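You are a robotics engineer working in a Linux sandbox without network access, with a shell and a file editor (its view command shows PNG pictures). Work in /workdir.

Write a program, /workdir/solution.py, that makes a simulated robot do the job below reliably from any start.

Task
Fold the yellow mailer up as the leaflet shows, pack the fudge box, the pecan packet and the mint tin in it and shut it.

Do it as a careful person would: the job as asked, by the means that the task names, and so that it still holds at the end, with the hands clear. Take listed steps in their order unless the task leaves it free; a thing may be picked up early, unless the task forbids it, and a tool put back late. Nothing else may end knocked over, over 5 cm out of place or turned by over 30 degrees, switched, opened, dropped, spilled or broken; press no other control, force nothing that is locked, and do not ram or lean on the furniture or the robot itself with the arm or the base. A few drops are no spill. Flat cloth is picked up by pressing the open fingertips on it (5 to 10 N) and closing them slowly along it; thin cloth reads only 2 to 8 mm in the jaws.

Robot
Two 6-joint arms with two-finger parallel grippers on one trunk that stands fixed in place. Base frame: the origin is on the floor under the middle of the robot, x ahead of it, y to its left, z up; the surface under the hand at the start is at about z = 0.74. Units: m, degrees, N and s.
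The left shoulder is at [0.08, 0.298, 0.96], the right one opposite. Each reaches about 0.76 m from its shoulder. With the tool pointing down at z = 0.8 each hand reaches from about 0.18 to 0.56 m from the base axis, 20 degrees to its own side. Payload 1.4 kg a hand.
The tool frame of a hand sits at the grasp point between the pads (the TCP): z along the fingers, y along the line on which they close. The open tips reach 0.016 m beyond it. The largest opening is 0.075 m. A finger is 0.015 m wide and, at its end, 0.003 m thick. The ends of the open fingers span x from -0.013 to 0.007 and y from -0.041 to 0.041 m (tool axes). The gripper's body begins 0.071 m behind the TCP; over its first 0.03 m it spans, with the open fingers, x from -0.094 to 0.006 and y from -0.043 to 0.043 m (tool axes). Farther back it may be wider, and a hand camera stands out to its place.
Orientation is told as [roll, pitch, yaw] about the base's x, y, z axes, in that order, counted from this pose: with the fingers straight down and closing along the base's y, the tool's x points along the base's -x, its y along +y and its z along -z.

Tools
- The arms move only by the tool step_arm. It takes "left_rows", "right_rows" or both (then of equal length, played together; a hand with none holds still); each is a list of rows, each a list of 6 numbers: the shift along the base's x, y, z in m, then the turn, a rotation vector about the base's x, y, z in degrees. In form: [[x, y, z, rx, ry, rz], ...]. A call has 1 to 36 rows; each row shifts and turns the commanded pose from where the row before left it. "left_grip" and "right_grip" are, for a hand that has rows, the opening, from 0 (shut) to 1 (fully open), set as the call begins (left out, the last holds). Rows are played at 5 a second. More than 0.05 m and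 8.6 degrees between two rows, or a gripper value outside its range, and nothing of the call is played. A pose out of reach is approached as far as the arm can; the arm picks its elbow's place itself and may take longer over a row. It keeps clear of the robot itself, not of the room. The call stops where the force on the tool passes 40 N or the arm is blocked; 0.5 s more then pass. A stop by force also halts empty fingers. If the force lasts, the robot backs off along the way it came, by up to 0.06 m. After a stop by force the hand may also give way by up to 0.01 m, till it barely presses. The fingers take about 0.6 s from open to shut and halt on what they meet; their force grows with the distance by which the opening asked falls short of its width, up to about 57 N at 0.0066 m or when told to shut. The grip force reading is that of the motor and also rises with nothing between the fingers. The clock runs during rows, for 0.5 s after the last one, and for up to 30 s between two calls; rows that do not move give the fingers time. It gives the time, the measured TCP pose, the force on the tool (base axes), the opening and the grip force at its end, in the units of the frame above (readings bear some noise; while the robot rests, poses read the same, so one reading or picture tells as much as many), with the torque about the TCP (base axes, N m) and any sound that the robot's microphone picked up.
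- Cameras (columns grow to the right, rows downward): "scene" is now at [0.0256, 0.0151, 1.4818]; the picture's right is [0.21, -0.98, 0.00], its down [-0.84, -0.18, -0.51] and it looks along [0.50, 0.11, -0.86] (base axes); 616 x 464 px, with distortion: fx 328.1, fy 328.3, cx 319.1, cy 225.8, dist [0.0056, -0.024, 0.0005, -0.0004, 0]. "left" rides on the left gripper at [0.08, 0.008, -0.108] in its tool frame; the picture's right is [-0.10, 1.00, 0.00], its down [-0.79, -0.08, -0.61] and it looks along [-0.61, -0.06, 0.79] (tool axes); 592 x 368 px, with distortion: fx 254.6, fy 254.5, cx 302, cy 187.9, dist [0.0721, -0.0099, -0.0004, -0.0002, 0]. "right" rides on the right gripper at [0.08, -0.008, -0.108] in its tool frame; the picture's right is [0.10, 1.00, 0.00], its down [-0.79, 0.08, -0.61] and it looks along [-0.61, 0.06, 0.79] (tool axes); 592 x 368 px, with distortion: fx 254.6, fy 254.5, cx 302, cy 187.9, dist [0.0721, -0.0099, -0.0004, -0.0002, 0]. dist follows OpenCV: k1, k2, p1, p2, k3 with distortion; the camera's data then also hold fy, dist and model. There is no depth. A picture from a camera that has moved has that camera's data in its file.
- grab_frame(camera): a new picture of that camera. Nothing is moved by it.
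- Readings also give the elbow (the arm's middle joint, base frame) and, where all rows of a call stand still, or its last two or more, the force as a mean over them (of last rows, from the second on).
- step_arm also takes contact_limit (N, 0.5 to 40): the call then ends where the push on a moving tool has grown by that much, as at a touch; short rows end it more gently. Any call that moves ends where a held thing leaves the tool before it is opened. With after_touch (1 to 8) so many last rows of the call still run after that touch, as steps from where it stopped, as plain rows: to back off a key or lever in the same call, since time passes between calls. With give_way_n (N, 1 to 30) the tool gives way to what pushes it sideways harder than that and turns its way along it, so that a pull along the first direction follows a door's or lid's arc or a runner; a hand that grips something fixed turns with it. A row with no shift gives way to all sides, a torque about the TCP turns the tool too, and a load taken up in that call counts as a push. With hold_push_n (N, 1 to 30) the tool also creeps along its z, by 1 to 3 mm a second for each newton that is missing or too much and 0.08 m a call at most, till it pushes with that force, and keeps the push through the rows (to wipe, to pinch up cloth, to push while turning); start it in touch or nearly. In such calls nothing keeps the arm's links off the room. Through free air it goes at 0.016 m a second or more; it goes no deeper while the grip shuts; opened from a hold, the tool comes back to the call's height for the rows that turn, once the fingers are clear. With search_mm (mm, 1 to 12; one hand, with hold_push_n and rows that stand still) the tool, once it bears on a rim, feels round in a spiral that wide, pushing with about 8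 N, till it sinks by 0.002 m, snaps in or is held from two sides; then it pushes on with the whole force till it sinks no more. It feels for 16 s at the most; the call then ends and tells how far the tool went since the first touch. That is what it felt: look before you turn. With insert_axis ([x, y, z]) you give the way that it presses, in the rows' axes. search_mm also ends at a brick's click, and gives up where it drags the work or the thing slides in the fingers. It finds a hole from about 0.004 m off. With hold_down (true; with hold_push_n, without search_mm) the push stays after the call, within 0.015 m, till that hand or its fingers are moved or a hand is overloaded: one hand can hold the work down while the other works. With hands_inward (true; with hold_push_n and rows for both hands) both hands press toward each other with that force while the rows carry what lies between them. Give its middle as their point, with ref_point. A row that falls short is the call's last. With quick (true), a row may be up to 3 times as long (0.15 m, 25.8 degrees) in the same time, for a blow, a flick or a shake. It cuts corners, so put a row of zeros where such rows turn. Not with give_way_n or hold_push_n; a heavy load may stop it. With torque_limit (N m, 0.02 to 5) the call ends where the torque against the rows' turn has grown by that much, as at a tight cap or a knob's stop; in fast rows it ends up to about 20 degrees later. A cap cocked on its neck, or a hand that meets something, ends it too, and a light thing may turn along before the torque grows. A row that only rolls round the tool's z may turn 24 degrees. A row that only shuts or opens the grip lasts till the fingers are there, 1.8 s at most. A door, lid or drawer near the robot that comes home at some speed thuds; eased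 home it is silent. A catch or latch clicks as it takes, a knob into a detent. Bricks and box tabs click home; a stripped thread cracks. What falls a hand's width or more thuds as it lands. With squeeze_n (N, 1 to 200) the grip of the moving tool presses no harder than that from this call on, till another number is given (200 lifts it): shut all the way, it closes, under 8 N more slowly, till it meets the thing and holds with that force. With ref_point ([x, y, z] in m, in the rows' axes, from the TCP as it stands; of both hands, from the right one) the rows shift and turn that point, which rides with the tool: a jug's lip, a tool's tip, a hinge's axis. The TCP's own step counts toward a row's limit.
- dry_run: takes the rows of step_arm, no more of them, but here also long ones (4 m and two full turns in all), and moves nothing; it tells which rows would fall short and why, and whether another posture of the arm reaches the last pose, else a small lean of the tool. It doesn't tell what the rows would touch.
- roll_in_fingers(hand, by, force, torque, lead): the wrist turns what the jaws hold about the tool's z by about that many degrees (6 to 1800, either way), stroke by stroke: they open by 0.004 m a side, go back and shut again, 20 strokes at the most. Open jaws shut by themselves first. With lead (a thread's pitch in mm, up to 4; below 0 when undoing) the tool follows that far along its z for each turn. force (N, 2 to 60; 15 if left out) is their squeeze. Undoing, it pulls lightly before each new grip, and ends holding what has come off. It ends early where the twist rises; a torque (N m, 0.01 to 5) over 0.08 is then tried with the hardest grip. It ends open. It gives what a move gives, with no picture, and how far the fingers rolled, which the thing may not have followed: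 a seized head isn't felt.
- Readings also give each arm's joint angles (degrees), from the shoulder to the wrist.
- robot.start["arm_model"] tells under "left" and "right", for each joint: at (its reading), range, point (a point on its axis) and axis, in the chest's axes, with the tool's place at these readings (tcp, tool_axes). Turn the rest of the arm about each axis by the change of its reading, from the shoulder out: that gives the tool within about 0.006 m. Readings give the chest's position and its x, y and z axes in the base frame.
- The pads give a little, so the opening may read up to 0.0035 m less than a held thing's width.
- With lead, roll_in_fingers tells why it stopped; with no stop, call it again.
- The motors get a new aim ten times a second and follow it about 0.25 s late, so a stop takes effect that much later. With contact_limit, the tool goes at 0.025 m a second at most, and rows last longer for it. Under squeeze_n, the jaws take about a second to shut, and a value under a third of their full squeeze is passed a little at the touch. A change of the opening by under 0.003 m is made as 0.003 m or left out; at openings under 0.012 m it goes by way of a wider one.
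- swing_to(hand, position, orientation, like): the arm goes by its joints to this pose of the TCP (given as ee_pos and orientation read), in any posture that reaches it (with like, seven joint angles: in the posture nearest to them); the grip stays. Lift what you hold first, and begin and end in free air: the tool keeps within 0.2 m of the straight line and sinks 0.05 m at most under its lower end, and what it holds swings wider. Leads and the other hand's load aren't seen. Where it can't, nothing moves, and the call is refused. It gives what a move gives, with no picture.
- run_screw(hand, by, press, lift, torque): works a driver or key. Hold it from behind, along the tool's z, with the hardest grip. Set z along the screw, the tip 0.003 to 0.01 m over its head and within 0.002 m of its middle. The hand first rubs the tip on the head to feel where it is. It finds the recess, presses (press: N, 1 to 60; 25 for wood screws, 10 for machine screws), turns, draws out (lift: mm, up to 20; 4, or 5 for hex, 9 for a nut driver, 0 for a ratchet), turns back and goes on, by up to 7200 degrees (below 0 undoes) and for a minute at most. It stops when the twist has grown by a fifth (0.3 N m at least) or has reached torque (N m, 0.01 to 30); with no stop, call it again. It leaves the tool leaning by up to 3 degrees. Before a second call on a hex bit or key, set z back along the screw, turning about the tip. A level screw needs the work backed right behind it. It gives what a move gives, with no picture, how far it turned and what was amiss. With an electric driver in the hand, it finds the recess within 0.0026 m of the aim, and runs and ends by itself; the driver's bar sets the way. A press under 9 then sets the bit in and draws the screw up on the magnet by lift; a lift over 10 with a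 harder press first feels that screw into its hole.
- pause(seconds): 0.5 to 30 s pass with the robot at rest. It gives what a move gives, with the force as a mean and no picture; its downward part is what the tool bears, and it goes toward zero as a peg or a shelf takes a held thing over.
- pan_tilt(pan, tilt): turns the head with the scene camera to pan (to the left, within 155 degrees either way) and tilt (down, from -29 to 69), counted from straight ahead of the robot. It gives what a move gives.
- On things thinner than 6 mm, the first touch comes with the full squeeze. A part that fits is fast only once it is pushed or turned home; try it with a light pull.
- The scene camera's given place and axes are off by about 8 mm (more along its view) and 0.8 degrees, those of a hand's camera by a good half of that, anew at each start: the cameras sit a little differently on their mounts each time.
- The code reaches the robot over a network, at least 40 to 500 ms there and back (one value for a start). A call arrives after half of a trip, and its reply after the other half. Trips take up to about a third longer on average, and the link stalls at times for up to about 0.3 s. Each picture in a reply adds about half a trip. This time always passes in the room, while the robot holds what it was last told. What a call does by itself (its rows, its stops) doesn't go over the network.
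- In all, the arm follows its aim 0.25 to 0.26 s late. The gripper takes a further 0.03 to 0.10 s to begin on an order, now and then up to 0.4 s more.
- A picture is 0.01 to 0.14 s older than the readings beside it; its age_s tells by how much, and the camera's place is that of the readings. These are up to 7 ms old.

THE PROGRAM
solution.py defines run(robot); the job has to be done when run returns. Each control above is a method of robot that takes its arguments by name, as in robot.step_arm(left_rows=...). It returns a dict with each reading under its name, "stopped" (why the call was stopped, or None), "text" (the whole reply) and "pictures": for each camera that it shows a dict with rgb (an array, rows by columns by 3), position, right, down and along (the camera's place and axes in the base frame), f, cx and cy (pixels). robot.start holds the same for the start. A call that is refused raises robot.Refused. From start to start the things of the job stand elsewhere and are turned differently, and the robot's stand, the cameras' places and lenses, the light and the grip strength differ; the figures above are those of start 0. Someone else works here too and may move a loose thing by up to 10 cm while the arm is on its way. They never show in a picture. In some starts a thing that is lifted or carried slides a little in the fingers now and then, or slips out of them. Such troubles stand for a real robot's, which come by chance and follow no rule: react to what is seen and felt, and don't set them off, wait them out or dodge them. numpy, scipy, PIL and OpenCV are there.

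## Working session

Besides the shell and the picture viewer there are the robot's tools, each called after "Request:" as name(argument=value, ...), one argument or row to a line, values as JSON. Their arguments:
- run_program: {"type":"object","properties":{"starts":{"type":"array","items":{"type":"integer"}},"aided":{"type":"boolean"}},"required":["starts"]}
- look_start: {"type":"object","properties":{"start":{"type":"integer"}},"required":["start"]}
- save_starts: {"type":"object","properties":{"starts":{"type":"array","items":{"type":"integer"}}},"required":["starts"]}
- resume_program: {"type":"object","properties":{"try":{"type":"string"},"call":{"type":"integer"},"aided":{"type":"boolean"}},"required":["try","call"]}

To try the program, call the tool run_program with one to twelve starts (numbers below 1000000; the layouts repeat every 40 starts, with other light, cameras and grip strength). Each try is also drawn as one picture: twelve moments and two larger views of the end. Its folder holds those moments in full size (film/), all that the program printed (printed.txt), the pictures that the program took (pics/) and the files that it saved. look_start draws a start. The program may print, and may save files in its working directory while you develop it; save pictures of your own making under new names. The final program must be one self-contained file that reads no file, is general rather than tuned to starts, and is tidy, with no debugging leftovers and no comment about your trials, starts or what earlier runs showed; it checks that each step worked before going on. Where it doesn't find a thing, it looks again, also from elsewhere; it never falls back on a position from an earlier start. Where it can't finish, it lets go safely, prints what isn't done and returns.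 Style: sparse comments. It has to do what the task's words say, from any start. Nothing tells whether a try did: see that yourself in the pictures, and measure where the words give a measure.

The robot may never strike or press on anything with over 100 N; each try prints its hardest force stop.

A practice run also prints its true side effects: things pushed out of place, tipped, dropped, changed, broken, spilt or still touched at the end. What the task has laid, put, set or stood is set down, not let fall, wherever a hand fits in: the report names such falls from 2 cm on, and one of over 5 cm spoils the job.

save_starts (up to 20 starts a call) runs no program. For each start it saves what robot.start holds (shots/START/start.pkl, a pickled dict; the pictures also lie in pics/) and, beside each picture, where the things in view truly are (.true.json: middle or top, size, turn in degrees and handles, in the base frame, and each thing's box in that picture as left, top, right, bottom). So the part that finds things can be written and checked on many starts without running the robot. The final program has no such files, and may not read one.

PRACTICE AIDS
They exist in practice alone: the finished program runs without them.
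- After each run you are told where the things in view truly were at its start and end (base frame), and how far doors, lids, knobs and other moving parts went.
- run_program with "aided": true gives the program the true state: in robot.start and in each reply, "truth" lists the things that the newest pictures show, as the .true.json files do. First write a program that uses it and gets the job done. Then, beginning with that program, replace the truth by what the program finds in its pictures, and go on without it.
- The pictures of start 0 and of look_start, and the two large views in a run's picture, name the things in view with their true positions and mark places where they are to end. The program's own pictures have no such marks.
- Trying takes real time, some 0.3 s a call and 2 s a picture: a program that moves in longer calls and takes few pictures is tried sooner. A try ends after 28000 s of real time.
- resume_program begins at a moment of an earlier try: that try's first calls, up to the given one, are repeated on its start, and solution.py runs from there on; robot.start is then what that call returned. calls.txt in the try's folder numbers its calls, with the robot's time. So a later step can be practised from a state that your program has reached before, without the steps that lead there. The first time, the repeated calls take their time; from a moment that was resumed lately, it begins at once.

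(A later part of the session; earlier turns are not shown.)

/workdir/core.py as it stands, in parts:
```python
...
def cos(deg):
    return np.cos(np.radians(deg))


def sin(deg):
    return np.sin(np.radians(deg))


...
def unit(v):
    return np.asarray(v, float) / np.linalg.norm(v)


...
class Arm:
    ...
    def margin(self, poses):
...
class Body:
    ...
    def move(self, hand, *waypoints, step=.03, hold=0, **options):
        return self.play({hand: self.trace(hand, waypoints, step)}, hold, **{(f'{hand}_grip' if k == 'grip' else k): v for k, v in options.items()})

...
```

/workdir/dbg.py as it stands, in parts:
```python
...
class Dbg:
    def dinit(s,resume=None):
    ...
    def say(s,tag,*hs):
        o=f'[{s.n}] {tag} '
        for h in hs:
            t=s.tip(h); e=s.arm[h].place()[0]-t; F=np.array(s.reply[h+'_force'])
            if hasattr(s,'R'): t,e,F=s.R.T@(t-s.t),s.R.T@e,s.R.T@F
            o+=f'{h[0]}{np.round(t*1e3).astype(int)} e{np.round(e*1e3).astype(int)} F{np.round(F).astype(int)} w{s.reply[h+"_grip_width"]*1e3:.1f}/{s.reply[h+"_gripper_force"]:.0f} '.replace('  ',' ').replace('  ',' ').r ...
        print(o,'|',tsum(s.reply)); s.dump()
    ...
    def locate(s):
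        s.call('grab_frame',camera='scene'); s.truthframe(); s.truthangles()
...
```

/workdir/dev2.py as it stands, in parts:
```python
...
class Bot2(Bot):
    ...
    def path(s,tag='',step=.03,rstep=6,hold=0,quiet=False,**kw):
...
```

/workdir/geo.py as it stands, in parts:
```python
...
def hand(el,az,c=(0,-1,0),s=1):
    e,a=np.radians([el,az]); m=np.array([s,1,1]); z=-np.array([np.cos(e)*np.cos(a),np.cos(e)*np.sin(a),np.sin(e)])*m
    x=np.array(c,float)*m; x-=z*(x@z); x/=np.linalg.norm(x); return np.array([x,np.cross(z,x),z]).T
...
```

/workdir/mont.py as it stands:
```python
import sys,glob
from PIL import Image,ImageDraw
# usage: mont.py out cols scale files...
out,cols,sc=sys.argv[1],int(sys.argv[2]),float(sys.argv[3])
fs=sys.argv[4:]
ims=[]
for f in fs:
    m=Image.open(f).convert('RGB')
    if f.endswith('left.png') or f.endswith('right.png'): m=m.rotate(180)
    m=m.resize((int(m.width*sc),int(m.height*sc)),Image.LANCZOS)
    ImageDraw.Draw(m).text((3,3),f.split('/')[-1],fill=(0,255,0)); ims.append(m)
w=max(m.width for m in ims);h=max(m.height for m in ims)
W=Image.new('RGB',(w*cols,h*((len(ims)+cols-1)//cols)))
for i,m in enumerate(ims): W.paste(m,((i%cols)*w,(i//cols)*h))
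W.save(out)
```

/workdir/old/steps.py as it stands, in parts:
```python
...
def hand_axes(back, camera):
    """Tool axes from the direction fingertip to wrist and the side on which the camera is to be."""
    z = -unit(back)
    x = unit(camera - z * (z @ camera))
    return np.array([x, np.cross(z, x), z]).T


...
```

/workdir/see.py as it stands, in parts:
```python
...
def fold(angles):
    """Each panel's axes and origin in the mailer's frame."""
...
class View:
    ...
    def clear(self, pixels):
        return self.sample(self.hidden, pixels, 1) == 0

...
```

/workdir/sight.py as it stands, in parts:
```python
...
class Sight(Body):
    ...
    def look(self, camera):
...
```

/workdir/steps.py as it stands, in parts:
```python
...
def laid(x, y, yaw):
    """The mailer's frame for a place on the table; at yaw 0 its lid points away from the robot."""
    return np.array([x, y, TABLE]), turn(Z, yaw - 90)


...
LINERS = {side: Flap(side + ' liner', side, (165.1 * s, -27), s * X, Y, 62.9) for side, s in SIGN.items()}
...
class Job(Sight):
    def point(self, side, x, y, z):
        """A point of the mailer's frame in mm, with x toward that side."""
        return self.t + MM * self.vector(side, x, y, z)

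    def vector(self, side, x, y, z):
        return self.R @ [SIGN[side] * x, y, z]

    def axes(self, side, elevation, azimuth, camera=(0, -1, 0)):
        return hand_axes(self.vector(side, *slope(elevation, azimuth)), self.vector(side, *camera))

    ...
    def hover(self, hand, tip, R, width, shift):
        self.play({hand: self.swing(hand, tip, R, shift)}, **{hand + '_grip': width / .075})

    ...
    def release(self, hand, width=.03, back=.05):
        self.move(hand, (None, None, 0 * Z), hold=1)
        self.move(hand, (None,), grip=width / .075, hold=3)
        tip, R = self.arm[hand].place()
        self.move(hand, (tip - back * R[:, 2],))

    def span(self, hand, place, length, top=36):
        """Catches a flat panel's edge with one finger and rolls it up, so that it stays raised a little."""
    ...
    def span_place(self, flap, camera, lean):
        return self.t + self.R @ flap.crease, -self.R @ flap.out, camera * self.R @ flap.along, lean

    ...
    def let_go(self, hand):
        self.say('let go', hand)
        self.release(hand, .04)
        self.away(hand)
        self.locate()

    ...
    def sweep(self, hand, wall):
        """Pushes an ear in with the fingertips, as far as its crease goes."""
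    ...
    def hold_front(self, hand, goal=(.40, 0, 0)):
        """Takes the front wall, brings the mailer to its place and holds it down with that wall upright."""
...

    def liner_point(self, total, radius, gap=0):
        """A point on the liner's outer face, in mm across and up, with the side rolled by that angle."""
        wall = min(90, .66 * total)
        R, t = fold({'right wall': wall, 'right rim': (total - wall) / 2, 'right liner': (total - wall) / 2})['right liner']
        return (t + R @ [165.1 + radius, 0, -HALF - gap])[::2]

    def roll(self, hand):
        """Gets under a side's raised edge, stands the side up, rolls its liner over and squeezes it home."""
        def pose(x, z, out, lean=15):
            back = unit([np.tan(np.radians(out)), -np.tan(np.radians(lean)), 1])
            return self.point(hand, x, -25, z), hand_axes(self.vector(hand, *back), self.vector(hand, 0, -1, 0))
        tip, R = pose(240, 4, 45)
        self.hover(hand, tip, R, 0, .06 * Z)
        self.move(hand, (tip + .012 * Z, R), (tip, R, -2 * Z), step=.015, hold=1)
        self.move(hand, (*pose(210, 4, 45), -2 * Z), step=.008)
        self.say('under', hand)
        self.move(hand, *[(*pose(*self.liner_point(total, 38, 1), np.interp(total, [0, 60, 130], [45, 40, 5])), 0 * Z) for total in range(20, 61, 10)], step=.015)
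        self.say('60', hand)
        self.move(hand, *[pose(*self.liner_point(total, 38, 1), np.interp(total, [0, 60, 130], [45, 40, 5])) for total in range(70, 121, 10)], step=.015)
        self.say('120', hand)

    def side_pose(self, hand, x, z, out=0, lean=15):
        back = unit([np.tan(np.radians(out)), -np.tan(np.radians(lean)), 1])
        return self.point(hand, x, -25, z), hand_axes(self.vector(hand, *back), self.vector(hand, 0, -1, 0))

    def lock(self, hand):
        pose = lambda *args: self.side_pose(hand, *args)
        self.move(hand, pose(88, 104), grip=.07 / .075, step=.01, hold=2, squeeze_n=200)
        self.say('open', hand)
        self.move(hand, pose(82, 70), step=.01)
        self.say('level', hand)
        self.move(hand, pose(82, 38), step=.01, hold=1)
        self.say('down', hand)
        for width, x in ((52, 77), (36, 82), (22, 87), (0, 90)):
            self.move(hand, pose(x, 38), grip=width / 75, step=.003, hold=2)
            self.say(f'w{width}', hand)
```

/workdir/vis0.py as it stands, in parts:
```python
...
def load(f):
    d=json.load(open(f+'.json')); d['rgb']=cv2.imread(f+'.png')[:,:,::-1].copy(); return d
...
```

Request:
resume_program(
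  try="044_start0",
  call=44,
  aided=true,
)

```text
start 0: the program ran to its end; ended at 128 s after 13 calls; force stops 0; side effects: care box front is still touched; picture: runs/045_start0/film.png
truly, at the start (base frame, m): yellow mailer middle [0.4, 0.108, 0.741], turned -89.0 degrees; fudge box middle [0.301, 0.407, 0.749], turned -158.0 degrees; yellow mailer inside top [0.404, 0.108, 0.743], turned -89.0 degrees; pecan packet middle [0.553, 0.327, 0.748], turned -106.0 degrees; mint tin middle [0.438, -0.321, 0.748], turned 178.0 degrees; yellow mailer right front ear middle [0.317, -0.007, 0.741], turned to -0.0 degrees (shut 90.0, open 0.0); yellow mailer left front ear middle [0.313, 0.22, 0.741], turned to -0.0 degrees (shut 90.0, open 0.0); yellow mailer right outer wall middle [0.402, -0.018, 0.741], turned to -0.0 degrees (shut 90.0, open 0.0); yellow mailer front wall middle [0.314, 0.106, 0.741], turned to 0.0 degrees (shut 90.0, open 0.0); yellow mailer right wall top middle [0.403, -0.054, 0.741], turned to 0.0 degrees (shut 90.0, open 0.0); yellow mailer left wall top middle [0.398, 0.27, 0.741], turned to 0.0 degrees (shut 90.0, open 0.0); yellow mailer right inner wall middle [0.403, -0.089, 0.741], turned to 0.0 degrees (shut 90.0, open 0.0); yellow mailer left inner wall middle [0.397, 0.305, 0.741], turned to 0.0 degrees (shut 90.0, open 0.0); yellow mailer left outer wall middle [0.398, 0.234, 0.741], turned to -0.0 degrees (shut 90.0, open 0.0); yellow mailer left back ear middle [0.483, 0.223, 0.741], turned to 0.0 degrees (shut 90.0, open 0.0); yellow mailer right back ear middle [0.487, -0.004, 0.741], turned to 0.0 degrees (shut 90.0, open 0.0)
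truly, at the end (base frame, m): yellow mailer middle [0.357, -0.056, 0.743], turned 173.0 degrees; fudge box middle [0.301, 0.407, 0.749], turned -158.0 degrees; yellow mailer inside top [0.356, -0.06, 0.744], turned 173.0 degrees; pecan packet middle [0.553, 0.327, 0.748], turned -106.0 degrees; yellow mailer front wall middle [0.364, 0.0, 0.776], turned to 84.3 degrees (shut 90.0, open 0.0); yellow mailer left front ear middle [0.477, -0.015, 0.774], turned to 0.0 degrees (shut 90.0, open 0.0); yellow mailer left outer wall middle [0.482, -0.072, 0.743], turned to 0.6 degrees (shut 90.0, open 0.0); yellow mailer right front ear middle [0.251, 0.014, 0.775], turned to -0.0 degrees (shut 90.0, open 0.0); yellow mailer left wall top middle [0.517, -0.077, 0.743], turned to -0.0 degrees (shut 90.0, open 0.0); yellow mailer back wall middle [0.346, -0.142, 0.742], turned to 1.0 degrees (shut 90.0, open 0.0); yellow mailer left back ear middle [0.459, -0.155, 0.742], turned to 0.6 degrees (shut 90.0, open 0.0); yellow mailer right outer wall middle [0.232, -0.04, 0.744], turned to 0.4 degrees (shut 90.0, open 0.0); yellow mailer left inner wall middle [0.552, -0.081, 0.743], turned to -0.0 degrees (shut 90.0, open 0.0); yellow mailer right wall top middle [0.196, -0.036, 0.744], turned to -0.1 degrees (shut 90.0, open 0.0); yellow mailer right back ear middle [0.233, -0.126, 0.743], turned to 0.8 degrees (shut 90.0, open 0.0); yellow mailer lid middle [0.335, -0.226, 0.742], turned to 0.0 degrees (shut 90.0, open 0.0)
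truly, parts that move: yellow mailer right front ear turns from 90 (shut) to 0 (open) degrees: -0 at the start, -0 to -0 on the way, -0 at the end; yellow mailer left front ear turns from 90 (shut) to 0 (open) degrees: -0 at the start, -0 to -0 on the way, 0 at the end; yellow mailer right outer wall turns from 90 (shut) to 0 (open) degrees: -0 at the start, -0 to 0.8 on the way, 0.4 at the end; yellow mailer front wall turns from 90 (shut) to 0 (open) degrees: 0 at the start, 0 to 84.3 on the way, 84.3 at the end; yellow mailer right wall top turns from 90 (shut) to 0 (open) degrees: 0 at the start, -0.1 to 0 on the way, -0.1 at the end; yellow mailer left wall top turns from 90 (shut) to 0 (open) degrees: 0 at the start, 0 to 0 on the way, -0 at the end; yellow mailer right inner wall turns from 90 (shut) to 0 (open) degrees: 0 at the start, 0 to 0 on the way, 0 at the end; yellow mailer left inner wall turns from 90 (shut) to 0 (open) degrees: 0 at the start, 0 to 0 on the way, -0 at the end
[134] open l[-456 -154 259] e[368 129 -155] F[-1 1 1] w69.8/0  | M[0.357, -0.057, 0.743] y173 t1 F=84 B=1 
[135] level l[-453 -161 217] e[371 136 -147] F[-1 1 1] w69.8/0  | M[0.357, -0.056, 0.743] y173 t1 F=84 B=1 
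[136] down l[-454 -160 188] e[372 135 -150] F[0 0 0] w69.8/0  | M[0.357, -0.056, 0.743] y173 t1 F=84 B=1 
[137] w52 l[-448 -154 188] e[371 129 -150] F[-1 0 -1] w51.9/0  | M[0.357, -0.056, 0.743] y173 t1 F=84 B=1 
[138] w36 l[-456 -153 196] e[374 128 -158] F[0 -1 0] w35.9/0  | M[0.357, -0.056, 0.743] y173 t1 F=84 B=1 
[139] w22 l[-458 -155 196] e[371 130 -158] F[0 0 0] w21.8/0  | M[0.357, -0.056, 0.743] y173 t1 F=84 B=1 
[140] w0 l[-460 -156 197] e[370 131 -159] F[0 -1 -1] w0.0/43  | M[0.357, -0.056, 0.743] y173 t1 F=84 B=1 
[141]  l[171 -488 197] e[-169 354 -159] F[0 0 -1] w0.0/43  | M[0.357, -0.056, 0.743] y173 t1 F=84 B=1 
[144] opened l[172 -487 196] e[-169 354 -158] F[1 1 -1] w37.8/0  | M[0.357, -0.056, 0.743] y173 t1 F=84 B=1 
[146] up l[83 -378 268] e[-173 353 -148] F[2 -1 -1] w37.8/0  | M[0.357, -0.056, 0.743] y173 t1 F=84 B=1
```

```bash
cd /workdir; tail -2 runs/044_start0/calls.txt
```

```text
132 310.6 s step_arm
133 312.5 s step_arm
```

Request:
resume_program(
  try="044_start0",
  call=133,
  aided=true,
)

```text
start 0: the program ran to its end; ended at 327 s after 13 calls; force stops 0; side effects: care box front is still touched; picture: runs/046_start0/film.png
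truly, at the start (base frame, m): yellow mailer middle [0.4, 0.108, 0.741], turned -89.0 degrees; fudge box middle [0.301, 0.407, 0.749], turned -158.0 degrees; yellow mailer inside top [0.404, 0.108, 0.743], turned -89.0 degrees; pecan packet middle [0.553, 0.327, 0.748], turned -106.0 degrees; mint tin middle [0.438, -0.321, 0.748], turned 178.0 degrees; yellow mailer right front ear middle [0.317, -0.007, 0.741], turned to -0.0 degrees (shut 90.0, open 0.0); yellow mailer left front ear middle [0.313, 0.22, 0.741], turned to -0.0 degrees (shut 90.0, open 0.0); yellow mailer right outer wall middle [0.402, -0.018, 0.741], turned to -0.0 degrees (shut 90.0, open 0.0); yellow mailer front wall middle [0.314, 0.106, 0.741], turned to 0.0 degrees (shut 90.0, open 0.0); yellow mailer right wall top middle [0.403, -0.054, 0.741], turned to 0.0 degrees (shut 90.0, open 0.0); yellow mailer left wall top middle [0.398, 0.27, 0.741], turned to 0.0 degrees (shut 90.0, open 0.0); yellow mailer right inner wall middle [0.403, -0.089, 0.741], turned to 0.0 degrees (shut 90.0, open 0.0); yellow mailer left inner wall middle [0.397, 0.305, 0.741], turned to 0.0 degrees (shut 90.0, open 0.0); yellow mailer left outer wall middle [0.398, 0.234, 0.741], turned to -0.0 degrees (shut 90.0, open 0.0); yellow mailer left back ear middle [0.483, 0.223, 0.741], turned to 0.0 degrees (shut 90.0, open 0.0); yellow mailer right back ear middle [0.487, -0.004, 0.741], turned to 0.0 degrees (shut 90.0, open 0.0)
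truly, at the end (base frame, m): yellow mailer middle [0.393, -0.016, 0.742], turned -91.0 degrees; fudge box middle [0.301, 0.407, 0.749], turned -158.0 degrees; yellow mailer inside top [0.397, -0.017, 0.743], turned -91.0 degrees; pecan packet middle [0.553, 0.327, 0.748], turned -106.0 degrees; mint tin middle [0.397, -0.369, 0.748], turned 173.0 degrees; yellow mailer right front ear middle [0.334, -0.129, 0.772], turned to -1.2 degrees (shut 90.0, open 0.0); yellow mailer left inner wall middle [0.396, 0.097, 0.821], turned to 72.1 degrees (shut 90.0, open 0.0); yellow mailer front wall middle [0.338, -0.015, 0.774], turned to 87.6 degrees (shut 90.0, open 0.0); yellow mailer left wall top middle [0.396, 0.119, 0.796], turned to 14.3 degrees (shut 90.0, open 0.0); yellow mailer right outer wall middle [0.39, -0.142, 0.742], turned to 0.3 degrees (shut 90.0, open 0.0); yellow mailer left front ear middle [0.364, 0.076, 0.774], turned to 84.4 degrees (shut 90.0, open 0.0); yellow mailer left outer wall middle [0.396, 0.097, 0.768], turned to 50.5 degrees (shut 90.0, open 0.0); yellow mailer right wall top middle [0.389, -0.178, 0.742], turned to 0.9 degrees (shut 90.0, open 0.0); yellow mailer left back ear middle [0.445, 0.079, 0.781], turned to 73.2 degrees (shut 90.0, open 0.0); yellow mailer right back ear middle [0.461, -0.132, 0.768], turned to -3.0 degrees (shut 90.0, open 0.0); yellow mailer back wall middle [0.463, -0.018, 0.77], turned to 59.9 degrees (shut 90.0, open 0.0)
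truly, parts that move: yellow mailer right front ear turns from 90 (shut) to 0 (open) degrees: -0 at the start, -1.3 to -0 on the way, -1.2 at the end; yellow mailer left front ear turns from 90 (shut) to 0 (open) degrees: -0 at the start, -1.1 to 154.4 on the way, 84.4 at the end; yellow mailer right outer wall turns from 90 (shut) to 0 (open) degrees: -0 at the start, -0 to 0.7 on the way, 0.3 at the end; yellow mailer front wall turns from 90 (shut) to 0 (open) degrees: 0 at the start, 0 to 87.6 on the way, 87.6 at the end; yellow mailer right wall top turns from 90 (shut) to 0 (open) degrees: 0 at the start, 0 to 1.1 on the way, 0.9 at the end; yellow mailer left wall top turns from 90 (shut) to 0 (open) degrees: 0 at the start, -2.8 to 34.9 on the way, 14.3 at the end; yellow mailer right inner wall turns from 90 (shut) to 0 (open) degrees: 0 at the start, 0 to 0.2 on the way, 0.2 at the end; yellow mailer left inner wall turns from 90 (shut) to 0 (open) degrees: 0 at the start, -0.4 to 124.8 on the way, 72.1 at the end
[134] open l[-89 -26 107] e[1 1 -3] F[-2 -1 1] w69.4/0  | M[0.393, -0.017, 0.741] y-91 t0 F=88 lfe=90 rfe=-1 lbe=90 rbe=-3 lo=90 lt=14 li=39 lw=1 
[135] level l[-81 -26 75] e[-1 1 -5] F[0 -1 3] w69.8/0  | M[0.393, -0.017, 0.741] y-91 t0 F=88 B=58 lfe=90 rfe=-1 lbe=90 rbe=-3 lo=90 lt=14 li=82 
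[136] down l[-81 -26 41] e[-1 1 -3] F[0 0 3] w69.8/0  | M[0.393, -0.017, 0.741] y-91 t0 F=88 B=58 lfe=89 rfe=-1 lbe=89 rbe=-3 lo=89 lt=10 li=122 
[137] w52 l[-73 -24 42] e[-4 -1 -4] F[-2 -2 1] w51.9/0  | M[0.393, -0.017, 0.741] y-91 t0 F=88 B=58 lfe=89 rfe=-1 lbe=89 rbe=-3 lo=90 lt=10 li=123 
[138] w36 l[-75 -23 42] e[-7 -2 -4] F[2 1 1] w36.7/5  | M[0.393, -0.017, 0.741] y-91 t0 F=88 B=58 lfe=90 rfe=-1 lbe=89 rbe=-3 lo=90 lt=14 li=125 
[139] w22 l[-80 -23 42] e[-7 -2 -4] F[0 0 2] w24.6/33  | M[0.393, -0.017, 0.741] y-91 t0 F=88 B=59 lfe=90 rfe=-1 lbe=90 rbe=-3 lo=90 lt=27 li=124 
[140] w0 l[-82 -23 42] e[-8 -2 -4] F[0 0 1] w19.9/50  | M[0.393, -0.017, 0.741] y-91 t0 F=88 B=60 lfe=90 rfe=-1 lbe=90 rbe=-3 lo=90 lt=33 li=124 
[141]  l[-85 -22 42] e[-8 -2 -4] F[0 0 1] w19.9/50  | M[0.393, -0.017, 0.741] y-91 t0 F=88 B=60 lfe=90 rfe=-1 lbe=90 rbe=-3 lo=90 lt=33 li=124 
[144] opened l[-82 -21 44] e[-11 -3 -6] F[2 1 1] w38.2/1  | M[0.393, -0.017, 0.741] y-91 t0 F=88 B=60 lfe=89 rfe=-1 lbe=89 rbe=-3 lo=89 lt=24 li=117 
[146] up l[-81 -22 124] e[-8 -3 -4] F[0 0 -1] w37.8/0  | M[0.393, -0.016, 0.742] y-91 t0 F=88 B=60 lfe=84 rfe=-1 lbe=73 rbe=-3 lo=51 lt=14 li=72
```

```bash
cd /workdir; cat > tmp/h2.py <<'EOF'
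import sys; sys.path.insert(0,'/workdir')
from steps import *
import pickle, geo
class R: start=pickle.load(open('/workdir/shots/0/start.pkl','rb'))
b=Job(R)
for x in (.38,.40,.42):
  for yaw in (-8,0,8):
    b.t,b.R=laid(x,0,yaw); o=''
    for el in (50,58):
        for az in (0,8,15):
            Rr=b.axes('right',el,az,(-cos(az),-sin(az),1))
            o+=f' e{el}a{az}: '+'/'.join('%.0f'%b.arm['right'].margin([(b.point('right',75,y,z),Rr)]) for y,z in ((9,90),(0,50)))
    print(x,yaw,o)
for el in (50,55,60):
  for B,F,w,y,z in ((58,73,75,9,63),(75,82,48,4,58),(90,90,20,0,50)):
    Rr=geo.hand(el,0,(-1,0,1))
    c=geo.clear(dict(B=B,F=F,rbe=73,rfe=79,ri=15),np.array([.076,y/1e3,z/1e3]),Rr,w/1e3)
    print(el,B,{k:round(v) for k,v in c.items() if v<15})
EOF
python3 tmp/h2.py
```

```text
0.38 -8  e50a0: -1/-1 e50a8: 11/10 e50a15: 21/20 e58a0: -1/-1 e58a8: 9/8 e58a15: 18/17
0.38 0  e50a0: 11/11 e50a8: 22/22 e50a15: 31/31 e58a0: 10/9 e58a8: 20/19 e58a15: 28/28
0.38 8  e50a0: 22/22 e50a8: 33/33 e50a15: 35/41 e58a0: 20/20 e58a8: 29/29 e58a15: 36/37
0.4 -8  e50a0: 1/0 e50a8: 12/11 e50a15: 21/21 e58a0: 0/-1 e58a8: 10/10 e58a15: 19/18
0.4 0  e50a0: 12/12 e50a8: 23/23 e50a15: 32/32 e58a0: 11/10 e58a8: 21/20 e58a15: 29/29
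0.4 8  e50a0: 23/23 e50a8: 34/33 e50a15: 31/39 e58a0: 21/20 e58a8: 30/30 e58a15: 33/38
0.42 -8  e50a0: 2/1 e50a8: 13/12 e50a15: 22/22 e58a0: 1/0 e58a8: 11/11 e58a15: 20/19
0.42 0  e50a0: 13/13 e50a8: 24/24 e50a15: 33/33 e58a0: 12/11 e58a8: 21/21 e58a15: 30/29
0.42 8  e50a0: 24/24 e50a8: 34/34 e50a15: 27/35 e58a0: 21/21 e58a8: 31/31 e58a15: 29/37
50 58 {'rfe': -4, 'rbe': -4}
50 75 {'rfe': -4, 'rbe': -5}
50 90 {'rfe': -4, 'rbe': -4, 'rw': 2}
55 58 {'rfe': -3, 'rbe': -4}
55 75 {'rfe': -4, 'rbe': -5}
55 90 {'rfe': -4, 'rbe': -4, 'rw': 2}
60 58 {'rfe': -2, 'rbe': -3}
60 75 {'rfe': -3, 'rbe': -4}
60 90 {'rfe': -4, 'rbe': -3, 'rw': 2}
```

```bash
cd /workdir; python3 - <<'EOF'
s=open('steps.py').read()
i=s.index('    def liner_point(')
s=s[:i]+'''    def liner_point(self, total, radius, gap=0):
        """A point on the liner's outer face, in mm across and up, with the side rolled by that angle."""
        wall = min(90, .66 * total)
        R, t = fold({'right wall': wall, 'right rim': (total - wall) / 4, 'right liner': (total - wall) * .75})['right liner']
        return (t + R @ [165.1 + radius, 0, -HALF - gap])[::2]

    def side_pose(self, hand, x, z, out=0, lean=15):
        back = unit([np.tan(np.radians(out)), -np.tan(np.radians(lean)), 1])
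        return self.point(hand, x, -25, z), hand_axes(self.vector(hand, *back), self.vector(hand, 0, -1, 0))

    def roll(self, hand):
        """Gets under a side's raised edge, stands the side up and rolls its liner over."""
        pose = lambda *args: self.side_pose(hand, *args)
        tip, R = pose(236, 4, 52)
        self.hover(hand, tip, R, 0, .06 * Z)
        self.move(hand, (tip + .012 * Z, R), (tip, R, -2 * Z), step=.015, hold=1)
        self.move(hand, pose(217, 4, 52), step=.008)
        self.say('under', hand)
        self.move(hand, *[(*pose(*self.liner_point(total, 42, 1), np.interp(total, [0, 60, 130], [52, 40, 5])), 0 * Z) for total in range(20, 121, 10)], step=.015)
        self.say('120', hand)
        self.move(hand, pose(88, 104), grip=.07 / .075, step=.01, hold=1, squeeze_n=200)
        self.move(hand, pose(82, 70), pose(82, 38), step=.012)
        self.say('down', hand)

    def lock(self, hand):
        for width, x in ((52, 79), (36, 84), (22, 88), (0, 90)):
            self.move(hand, self.side_pose(hand, x, 38), grip=width / 75, step=.003, hold=2)
            self.say(f'w{width}', hand)

    def brace(self, hand):
        """Sets a finger on each of this side's ears and draws them together, which holds both walls upright."""
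        R = self.axes(hand, 55, 5, (-1, -.09, 1))
        pose = lambda y, z, push: (self.point(hand, 76, y, z), R, -push * Z)
        self.hover(hand, *pose(9, 68, 0)[:2], .075, self.vector(hand, .02, 0, .06))
        self.move(hand, pose(9, 76, 0), step=.015, hold=1)
        self.say('over', hand)
        self.move(hand, pose(9, 66, 1), pose(9, 66, 6), step=.004, hold=1)
        self.say('landed', hand)
        for width in (60, 45, 35, 28, 22):
            self.move(hand, pose(np.interp(width, [22, 75], [0, 9]), np.interp(width, [22, 45, 75], [54, 61, 66]), 9), grip=width / 75, hold=2)
            self.say(f'brace {width}', hand)
'''
open('steps.py','w').write(s)
EOF
cat > solution.py <<'EOF'
import sys; sys.path.insert(0,'/workdir')
from dbg import *
from steps import *
class B(Dbg,Job):
    pass
def run(robot):
    b=B(robot); b.dinit(('044',128))
    h,k='left','right'
    b.let_go(k); b.hold_front(h)
    b.span(k,b.span_place(LINERS[k],-1,8),LINERS[k].length); b.locate()
    b.sweep(k,'back'); b.locate(); b.say('')
    b.sweep(k,'front'); b.locate(); b.say('')
    b.roll(k); b.release(h,.04); b.locate(); b.say('')
    b.brace(h); b.look(h)
    b.lock(k); b.locate(); b.say('',k); b.look(k); b.look(h)
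EOF
python3 fake.py | tail -1
```

```text
ok t 97.89999999999995
```

Request:
resume_program(
  try="044_start0",
  call=128,
  aided=true,
)

```text
start 0: the program ran to its end; ended at 413 s after 61 calls; force stops 0; side effects: care box right side is still touched; care box right roll is still touched; care box right inner is still touched; care box left front ear is still touched; care box flap is still touched; care box left back ear is still touched; picture: runs/047_start0/film.png
truly, at the start (base frame, m): yellow mailer middle [0.4, 0.108, 0.741], turned -89.0 degrees; fudge box middle [0.301, 0.407, 0.749], turned -158.0 degrees; yellow mailer inside top [0.404, 0.108, 0.743], turned -89.0 degrees; pecan packet middle [0.553, 0.327, 0.748], turned -106.0 degrees; mint tin middle [0.438, -0.321, 0.748], turned 178.0 degrees; yellow mailer right front ear middle [0.317, -0.007, 0.741], turned to -0.0 degrees (shut 90.0, open 0.0); yellow mailer left front ear middle [0.313, 0.22, 0.741], turned to -0.0 degrees (shut 90.0, open 0.0); yellow mailer right outer wall middle [0.402, -0.018, 0.741], turned to -0.0 degrees (shut 90.0, open 0.0); yellow mailer front wall middle [0.314, 0.106, 0.741], turned to 0.0 degrees (shut 90.0, open 0.0); yellow mailer right wall top middle [0.403, -0.054, 0.741], turned to 0.0 degrees (shut 90.0, open 0.0); yellow mailer left wall top middle [0.398, 0.27, 0.741], turned to 0.0 degrees (shut 90.0, open 0.0); yellow mailer right inner wall middle [0.403, -0.089, 0.741], turned to 0.0 degrees (shut 90.0, open 0.0); yellow mailer left inner wall middle [0.397, 0.305, 0.741], turned to 0.0 degrees (shut 90.0, open 0.0); yellow mailer left outer wall middle [0.398, 0.234, 0.741], turned to -0.0 degrees (shut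 90.0, open 0.0); yellow mailer left back ear middle [0.483, 0.223, 0.741], turned to 0.0 degrees (shut 90.0, open 0.0); yellow mailer right back ear middle [0.487, -0.004, 0.741], turned to 0.0 degrees (shut 90.0, open 0.0)
truly, at the end (base frame, m): yellow mailer middle [0.395, -0.014, 0.741], turned -90.0 degrees; fudge box middle [0.301, 0.407, 0.749], turned -158.0 degrees; yellow mailer inside top [0.399, -0.014, 0.743], turned -90.0 degrees; pecan packet middle [0.553, 0.327, 0.748], turned -106.0 degrees; mint tin middle [0.397, -0.369, 0.748], turned 173.0 degrees; yellow mailer right inner wall middle [0.395, -0.085, 0.801], turned to 122.5 degrees (shut 90.0, open 0.0); yellow mailer right front ear middle [0.357, -0.105, 0.778], turned to 87.9 degrees (shut 90.0, open 0.0); yellow mailer right outer wall middle [0.395, -0.11, 0.774], turned to 85.2 degrees (shut 90.0, open 0.0); yellow mailer right wall top middle [0.396, -0.114, 0.81], turned to -5.4 degrees (shut 90.0, open 0.0); yellow mailer left front ear middle [0.354, 0.082, 0.777], turned to 73.0 degrees (shut 90.0, open 0.0); yellow mailer left back ear middle [0.428, 0.09, 0.772], turned to 54.7 degrees (shut 90.0, open 0.0); yellow mailer right back ear middle [0.425, -0.104, 0.772], turned to 89.3 degrees (shut 90.0, open 0.0); yellow mailer left outer wall middle [0.394, 0.112, 0.742], turned to 0.4 degrees (shut 90.0, open 0.0); yellow mailer front wall middle [0.332, -0.015, 0.773], turned to 75.2 degrees (shut 90.0, open 0.0); yellow mailer left lid wing middle [0.448, 0.092, 0.859], turned to 1.0 degrees (shut 90.0, open 0.0); yellow mailer left wall top middle [0.393, 0.148, 0.742], turned to -1.2 degrees (shut 90.0, open 0.0)
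truly, parts that move: yellow mailer right front ear turns from 90 (shut) to 0 (open) degrees: -0 at the start, -1.3 to 147.5 on the way, 87.9 at the end; yellow mailer left front ear turns from 90 (shut) to 0 (open) degrees: -0 at the start, -1.1 to 154.4 on the way, 73 at the end; yellow mailer right outer wall turns from 90 (shut) to 0 (open) degrees: -0 at the start, -1 to 90.4 on the way, 85.2 at the end; yellow mailer front wall turns from 90 (shut) to 0 (open) degrees: 0 at the start, 0 to 87.2 on the way, 75.2 at the end; yellow mailer right wall top turns from 90 (shut) to 0 (open) degrees: 0 at the start, -5.4 to 13.7 on the way, -5.4 at the end; yellow mailer left wall top turns from 90 (shut) to 0 (open) degrees: 0 at the start, -2.8 to 0.9 on the way, -1.2 at the end; yellow mailer right inner wall turns from 90 (shut) to 0 (open) degrees: 0 at the start, -0.1 to 122.5 on the way, 122.5 at the end; yellow mailer left inner wall turns from 90 (shut) to 0 (open) degrees: 0 at the start, -0.4 to 39.5 on the way, 14.3 at the end
rt=-1 ri=15 
[163]   | M[0.393, -0.007, 0.741] y-91 t0 F=87 lfe=79 rfe=76 lbe=73 rbe=76 lt=-1 li=14 rt=-1 ri=15 
[166] under r[226 -24 4] e[-9 -1 0] F[9 0 6] w0.0/0  | M[0.393, -0.007, 0.741] y-91 t0 F=87 B=55 lfe=79 rfe=76 lbe=73 lt=-1 li=14 rt=-1 ri=15 
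[167] 120 r[84 -24 112] e[2 -1 -2] F[1 -2 2] w0.0/0  | M[0.392, -0.007, 0.742] y-91 t0 F=87 lfe=79 rfe=88 lbe=73 rbe=83 lt=-1 li=14 ro=80 rt=10 ri=36 
[169] down r[82 -24 41] e[0 -1 -3] F[0 -1 1] w70.2/1  | M[0.392, -0.007, 0.741] y-91 t0 F=87 B=55 lfe=79 rfe=89 lbe=73 rbe=89 lt=-1 ro=89 rt=11 ri=117 
[173]   | M[0.392, -0.007, 0.741] y-91 t0 F=76 B=55 lfe=79 rfe=89 lbe=73 rbe=89 lt=-1 ro=89 rt=11 ri=117 
[175] over l[-76 5 76] e[0 4 0] F[-1 1 1] w74.5/0  | M[0.392, -0.007, 0.741] y-91 t0 F=75 lfe=79 rfe=89 lbe=73 rbe=89 lt=-1 ro=89 rt=11 ri=118 lw=1 
[176] landed l[-78 4 64] e[2 5 2] F[-2 -1 10] w74.5/0  | M[0.392, -0.007, 0.742] y-91 t0 F=75 lfe=79 rfe=89 lbe=73 rbe=89 lt=-1 ro=89 rt=11 ri=118 lw=1 
[177] brace 60 l[-78 6 62] e[2 0 1] F[-2 -1 14] w60.1/0  | M[0.392, -0.007, 0.741] y-91 t0 F=75 lfe=79 rfe=89 lbe=72 rbe=89 lt=-1 ro=88 rt=10 ri=118 lw=1 
[178] brace 45 l[-79 3 60] e[3 1 1] F[-3 -1 13] w44.9/0  | M[0.392, -0.007, 0.741] y-91 t0 F=75 lfe=79 rfe=89 lbe=70 rbe=89 lt=-1 ro=88 rt=9 ri=119 lw=1 
[179] brace 35 l[-80 -2 56] e[4 4 2] F[-3 -1 15] w34.3/0  | M[0.392, -0.008, 0.741] y-90 t0 F=74 lfe=79 rfe=89 lbe=66 rbe=89 lt=-1 ro=88 rt=8 ri=119 lw=1 
[180] brace 28 l[-81 -4 52] e[5 5 4] F[-3 -1 14] w27.7/0  | M[0.393, -0.01, 0.741] y-90 t0 F=75 lfe=78 rfe=88 lbe=63 rbe=89 lt=-1 ro=87 rt=7 ri=118 lw=1 
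[181] brace 22 l[-82 -5 49] e[6 5 5] F[-3 0 13] w21.8/0  | M[0.393, -0.011, 0.741] y-90 t0 F=75 lfe=78 rfe=88 lbe=60 rbe=89 lt=-1 ro=85 rt=6 ri=113 lw=1 
[183] w52 r[77 -19 39] e[2 -6 -1] F[2 -1 1] w59.7/56  | M[0.395, -0.014, 0.742] y-90 t0 F=75 lfe=74 rfe=88 lbe=56 rbe=89 lt=-1 ro=85 rt=-4 ri=122 lw=1 
[184] w36 r[79 -18 39] e[5 -7 -1] F[-3 3 0] w59.7/55  | M[0.395, -0.014, 0.741] y-90 t0 F=75 lfe=74 rfe=88 lbe=55 rbe=89 lt=-1 ro=86 rt=-5 ri=122 lw=1 
[185] w22 r[79 -18 39] e[9 -7 -1] F[-3 2 -1] w59.7/55  | M[0.395, -0.014, 0.741] y-90 t0 F=75 lfe=73 rfe=88 lbe=55 rbe=89 lt=-1 ro=85 rt=-5 ri=122 lw=1 
[186] w0 r[80 -17 39] e[10 -8 -1] F[-3 4 -1] w59.7/55  | M[0.395, -0.014, 0.741] y-90 t0 F=75 lfe=73 rfe=88 lbe=55 rbe=89 lt=-1 ro=85 rt=-5 ri=122 lw=1 
[187]  r[72 -22 39] e[10 -8 -1] F[-3 4 -1] w59.7/55  | M[0.395, -0.014, 0.741] y-90 t0 F=75 lfe=73 rfe=88 lbe=55 rbe=89 lt=-1 ro=85 rt=-5 ri=122 lw=1
```

```bash
cd /workdir; ls runs/047_start0/pics | tail -5; f=$(ls runs/047_start0/pics/*.png | tail -4); python3 mont.py tmp/m.png 2 1 $f; grep -v '^\[1[345]' runs/047_start0/printed.txt | head -3 | cut -c1-200; grep '^\[1[345]' runs/047_start0/printed.txt | cut -c1-170 | tail -14
```

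```text
226_scene.png
227_right.json
227_right.png
228_left.json
228_left.png
[128] let go r[62 -60 47] e[-4 0 1] F[0 1 4] w2.7/57  | M[0.394, -0.014, 0.741] y-91 t0 F=87 lfe=79 rfe=-1 lbe=73 rbe=-3 lt=-1 li=14 lw=1 
[160] 90 r[96 -21 19] e[-2 0 0] F[2 -1 0] w0.0/0  | M[0.393, -0.007, 0.741] y-91 t0 F=87 B=55 lfe=79 rfe=90 lbe=73 rbe=76 lt=-1 rt=-1 ri=15 
[161] swept r[64 -31 17] e[-1 -4 1] F[0 2 -1] w0.0/0  | M[0.393, -0.007, 0.741] y-91 t0 F=87 B=55 lfe=79 rfe=148 lbe=73 rbe=76 lt=-1 rt=-1 ri=15 
[136] pinched l[-62 -68 46] e[0 0 0] F[-1 0 2] w2.7/56  | M[0.394, -0.014, 0.742] y-91 t0 F=73 B=58 lfe=79 rfe=-1 lbe=73 lt=-1 li=14 lw=1 
[139] held l[-64 -58 47] e[1 -1 0] F[1 2 5] w2.7/57  | M[0.393, -0.011, 0.742] y-92 t0 F=87 B=58 lfe=79 rfe=-1 lbe=73 lt=-1 li=14 lw=1 
[143] caught r[198 -29 3] e[-5 2 -3] F[2 -2 19] w71.0/10  | M[0.393, -0.011, 0.742] y-92 t0 F=86 lfe=79 rfe=-1 lbe=73 rbe=-3 lt=-1 li=14 rt=1 
[144] rolled r[191 -29 27] e[-4 2 -4] F[1 -1 15] w61.2/13  | M[0.393, -0.01, 0.742] y-92 t0 F=86 lfe=79 rfe=-1 lbe=73 rbe=-3 lt=-1 li=14 rt=2 ri=38 
[147] caught r[201 -30 3] e[-8 3 -4] F[3 -2 13] w61.6/10  | M[0.392, -0.01, 0.742] y-92 t0 F=87 lfe=79 rfe=-1 lbe=73 rbe=-3 lt=-1 li=14 rt=-3 ri=8 
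[148] rolled r[190 -29 27] e[-7 2 -7] F[1 -1 15] w61.2/9  | M[0.392, -0.01, 0.742] y-92 t0 F=87 lfe=79 rfe=-1 lbe=73 rbe=-3 lt=-1 li=14 ro=-1 rt=1 ri=43 
[150] spanned r[225 -26 90] e[1 -2 0] F[0 1 1] w74.9/0  | M[0.392, -0.01, 0.742] y-92 t0 F=87 B=58 lfe=79 rfe=-1 lbe=73 lt=-1 li=14 ri=16 
[153] behind r[141 83 6] e[-17 -4 -2] F[9 1 8] w0.0/0  | M[0.392, -0.01, 0.742] y-92 t0 F=87 lfe=79 lbe=73 rbe=-3 lt=-1 li=14 ri=16 rw=1 
[154] 90 r[99 31 27] e[-5 3 6] F[2 2 0] w0.0/0  | M[0.391, -0.01, 0.742] y-92 t0 F=87 B=59 lfe=79 rfe=-1 lbe=73 rbe=89 ri=16 rw=1 
[155] swept r[64 40 22] e[-2 5 3] F[1 -3 0] w0.0/0  | M[0.391, -0.01, 0.742] y-92 t0 F=87 B=56 lfe=79 rfe=-1 lbe=73 rbe=149 lt=-1 rw=1 
[156] out r[160 23 91] e[0 -5 -1] F[0 -1 -1] w0.0/0  | M[0.391, -0.01, 0.742] y-92 t0 F=87 lfe=79 rfe=-1 lbe=73 rbe=76 lt=-1 ri=16 rw=1 
[157]   | M[0.391, -0.01, 0.742] y-92 t0 F=87 lfe=79 rfe=-1 lbe=73 rbe=76 lt=-1 ri=16 rw=1 
[159] behind r[125 -78 16] e[-1 4 0] F[0 1 1] w0.0/0  | M[0.391, -0.01, 0.742] y-92 t0 F=87 lfe=79 rfe=-1 lbe=73 rbe=76 lt=-1 li=14 ri=16 
```

View /workdir/tmp/m.png

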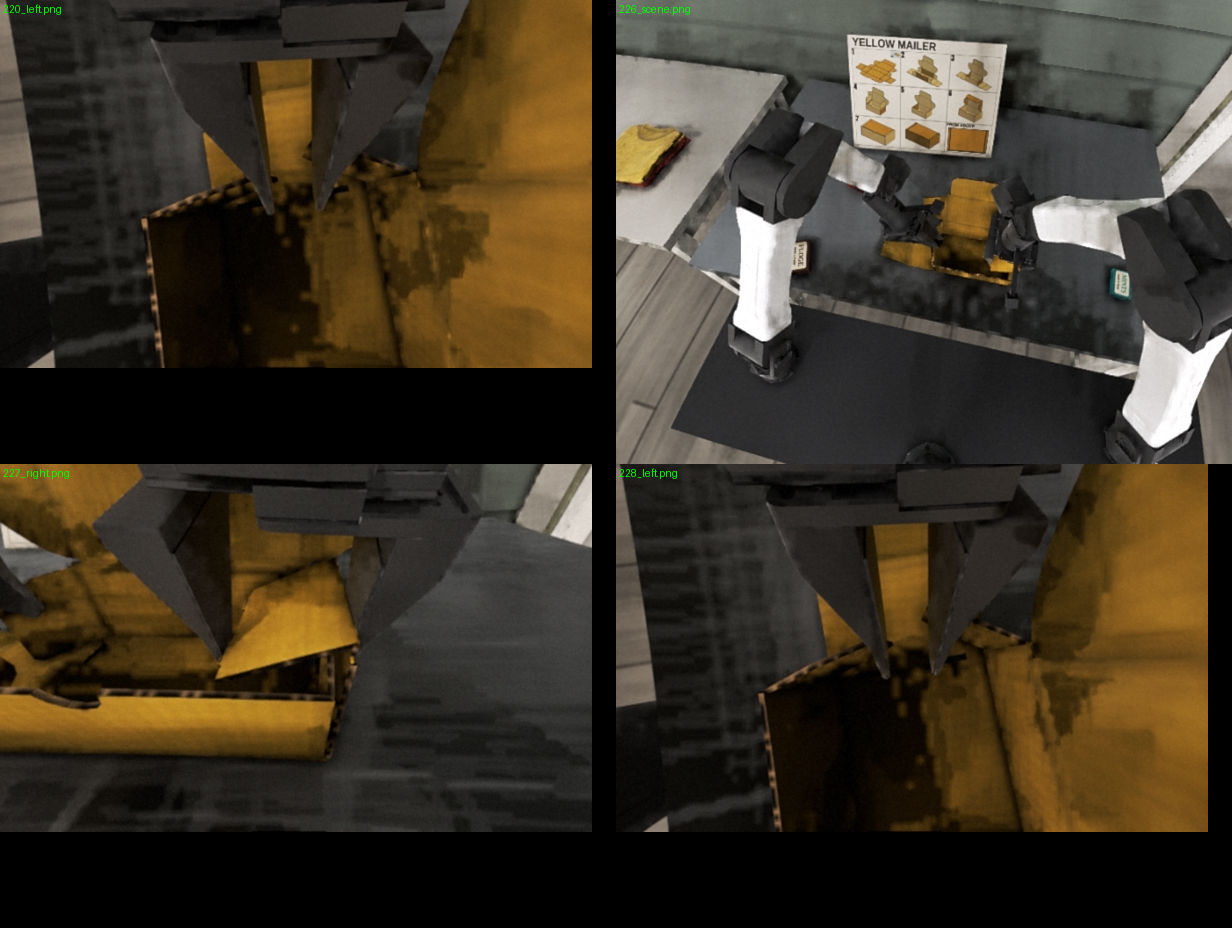

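```bash
cd /workdir; python3 - <<'EOF'
s=open('steps.py').read()
s=s.replace("self.move(hand, pose(82, 70), pose(82, 38), step=.012)","self.move(hand, pose(86, 70), pose(87, 40), step=.012)")
s=s.replace("((52, 79), (36, 84), (22, 88), (0, 90))","((52, 83), (36, 86), (22, 89), (0, 90))")
open('steps.py','w').write(s)
EOF
cat > solution.py <<'EOF'
import sys; sys.path.insert(0,'/workdir')
from dbg import *
from steps import *
class B(Dbg,Job):
    pass
def run(robot):
    b=B(robot); b.dinit(('044',116)); k='left'
    b.roll(k); b.lock(k); b.locate(); b.look(k); b.look('right')
    b.move(k,(None,None,-12*Z),hold=3); b.say('pushed',k)
    b.move(k,(None,None,0*Z),hold=3); b.say('free',k)
    b.move(k,(None,),grip=.5,hold=4); b.say('opened',k)
    b.move(k,b.side_pose(k,90,120)); b.locate(); b.say('up',k); b.look(k); b.look('right')
EOF
python3 fake.py | tail -1
```

```text
ok t 24.600000000000005
```

Request:
resume_program(
  try="044_start0",
  call=116,
  aided=true,
)

```text
start 0: the program ran to its end; ended at 306 s after 20 calls; force stops 0; side effects: care box front is still touched; picture: runs/048_start0/film.png
truly, at the start (base frame, m): yellow mailer middle [0.4, 0.108, 0.741], turned -89.0 degrees; fudge box middle [0.301, 0.407, 0.749], turned -158.0 degrees; yellow mailer inside top [0.404, 0.108, 0.743], turned -89.0 degrees; pecan packet middle [0.553, 0.327, 0.748], turned -106.0 degrees; mint tin middle [0.438, -0.321, 0.748], turned 178.0 degrees; yellow mailer right front ear middle [0.317, -0.007, 0.741], turned to -0.0 degrees (shut 90.0, open 0.0); yellow mailer left front ear middle [0.313, 0.22, 0.741], turned to -0.0 degrees (shut 90.0, open 0.0); yellow mailer right outer wall middle [0.402, -0.018, 0.741], turned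 to -0.0 degrees (shut 90.0, open 0.0); yellow mailer front wall middle [0.314, 0.106, 0.741], turned to 0.0 degrees (shut 90.0, open 0.0); yellow mailer right wall top middle [0.403, -0.054, 0.741], turned to 0.0 degrees (shut 90.0, open 0.0); yellow mailer left wall top middle [0.398, 0.27, 0.741], turned to 0.0 degrees (shut 90.0, open 0.0); yellow mailer right inner wall middle [0.403, -0.089, 0.741], turned to 0.0 degrees (shut 90.0, open 0.0); yellow mailer left inner wall middle [0.397, 0.305, 0.741], turned to 0.0 degrees (shut 90.0, open 0.0); yellow mailer left outer wall middle [0.398, 0.234, 0.741], turned to -0.0 degrees (shut 90.0, open 0.0); yellow mailer left back ear middle [0.483, 0.223, 0.741], turned to 0.0 degrees (shut 90.0, open 0.0); yellow mailer right back ear middle [0.487, -0.004, 0.741], turned to 0.0 degrees (shut 90.0, open 0.0)
truly, at the end (base frame, m): yellow mailer middle [0.394, -0.013, 0.742], turned -91.0 degrees; fudge box middle [0.301, 0.407, 0.749], turned -158.0 degrees; yellow mailer inside top [0.398, -0.013, 0.743], turned -91.0 degrees; pecan packet middle [0.553, 0.327, 0.748], turned -106.0 degrees; mint tin middle [0.397, -0.369, 0.748], turned 173.0 degrees; yellow mailer right front ear middle [0.336, -0.126, 0.773], turned to -1.2 degrees (shut 90.0, open 0.0); yellow mailer front wall middle [0.338, -0.012, 0.774], turned to 87.1 degrees (shut 90.0, open 0.0); yellow mailer right outer wall middle [0.392, -0.139, 0.742], turned to 0.3 degrees (shut 90.0, open 0.0); yellow mailer left front ear middle [0.339, 0.101, 0.773], turned to -1.0 degrees (shut 90.0, open 0.0); yellow mailer right wall top middle [0.392, -0.175, 0.742], turned to 0.9 degrees (shut 90.0, open 0.0); yellow mailer right back ear middle [0.461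, -0.128, 0.769], turned to -3.0 degrees (shut 90.0, open 0.0); yellow mailer left lid wing middle [0.501, 0.091, 0.847], turned to 1.0 degrees (shut 90.0, open 0.0); yellow mailer left outer wall middle [0.396, 0.113, 0.742], turned to -0.2 degrees (shut 90.0, open 0.0); yellow mailer left back ear middle [0.463, 0.1, 0.769], turned to -0.8 degrees (shut 90.0, open 0.0); yellow mailer back wall middle [0.462, -0.014, 0.771], turned to 64.0 degrees (shut 90.0, open 0.0); yellow mailer right inner wall middle [0.391, -0.21, 0.743], turned to 0.2 degrees (shut 90.0, open 0.0)
truly, parts that move: yellow mailer right front ear turns from 90 (shut) to 0 (open) degrees: -0 at the start, -1.3 to -0 on the way, -1.2 at the end; yellow mailer left front ear turns from 90 (shut) to 0 (open) degrees: -0 at the start, -1.1 to -0 on the way, -1 at the end; yellow mailer right outer wall turns from 90 (shut) to 0 (open) degrees: -0 at the start, -0 to 0.7 on the way, 0.3 at the end; yellow mailer front wall turns from 90 (shut) to 0 (open) degrees: 0 at the start, 0 to 87.2 on the way, 87.1 at the end; yellow mailer right wall top turns from 90 (shut) to 0 (open) degrees: 0 at the start, 0 to 1.1 on the way, 0.9 at the end; yellow mailer left wall top turns from 90 (shut) to 0 (open) degrees: 0 at the start, -2.8 to 11.5 on the way, 11.5 at the end; yellow mailer right inner wall turns from 90 (shut) to 0 (open) degrees: 0 at the start, 0 to 0.2 on the way, 0.2 at the end; yellow mailer left inner wall turns from 90 (shut) to 0 (open) degrees: 0 at the start, -0.4 to 39.5 on the way, 16 at the end
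[119] under l[-224 -27 5] e[7 2 -1] F[-2 0 0] w0.0/0  | M[0.395, -0.013, 0.742] y-91 t0 F=87 B=64 lfe=-1 rfe=-1 rbe=-3 lt=-1 li=14 
[120] 120 l[-80 -26 111] e[-7 1 -2] F[-1 -1 0] w0.0/0  | M[0.394, -0.013, 0.742] y-91 t0 F=87 B=64 lfe=-1 rfe=-1 rbe=-3 lt=12 lw=1 
[122] down l[-89 -30 40] e[2 5 0] F[1 1 1] w69.8/0  | M[0.394, -0.013, 0.742] y-91 t0 F=87 B=64 lfe=-1 rfe=-1 rbe=-3 lt=12 li=16 
[123] w52 l[-82 -24 39] e[-1 -1 -1] F[-2 -1 1] w51.9/0  | M[0.394, -0.013, 0.742] y-91 t0 F=87 B=64 lfe=-1 rfe=-1 rbe=-3 lt=12 li=16 
[124] w36 l[-87 -27 37] e[1 2 1] F[1 1 0] w35.9/0  | M[0.394, -0.013, 0.742] y-91 t0 F=87 B=64 lfe=-1 rfe=-1 rbe=-3 lt=12 li=16 
[125] w22 l[-91 -28 35] e[2 3 3] F[2 1 0] w21.8/0  | M[0.394, -0.013, 0.742] y-91 t0 F=87 B=64 lfe=-1 rfe=-1 rbe=-3 lt=12 li=16 
[126] w0 l[-91 -27 35] e[1 2 3] F[1 1 -1] w0.0/44  | M[0.394, -0.013, 0.742] y-91 t0 F=87 B=64 lfe=-1 rfe=-1 rbe=-3 lt=12 li=16 
[130] pushed l[-102 -38 26] e[11 15 12] F[1 0 1] w0.0/44  | M[0.394, -0.013, 0.742] y-91 t0 F=87 B=64 lfe=-1 rfe=-1 rbe=-3 lt=12 li=16 
[131] free l[-98 -32 31] e[7 9 7] F[1 0 -1] w0.0/44  | M[0.394, -0.013, 0.742] y-91 t0 F=87 B=64 lfe=-1 rfe=-1 rbe=-3 lt=12 li=16 
[132] opened l[-98 -32 32] e[7 9 6] F[1 0 -1] w37.8/0  | M[0.394, -0.013, 0.742] y-91 t0 F=87 B=64 lfe=-1 rfe=-1 rbe=-3 lt=12 li=16 
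[134] up l[-88 -20 124] e[-2 -5 -4] F[-1 0 0] w37.8/0  | M[0.394, -0.013, 0.742] y-91 t0 F=87 B=64 lfe=-1 rfe=-1 rbe=-3 lw=1
```

```bash
cd /workdir; python3 - <<'EOF'
s=open('steps.py').read()
a=s.index("        tip, R = pose(236, 4, 52)"); b=s.index("        self.say('under', hand)")
s=s[:a]+'''        tip, R = pose(240, 6, 52)
        self.hover(hand, tip, R, 0, .06 * Z)
        self.move(hand, (tip, R), step=.015)
        self.move(hand, pose(208, 6, 52), step=.008)
'''+s[b:]
open('steps.py','w').write(s)
EOF
python3 fake.py | tail -1
```

```text
ok t 24.4
```

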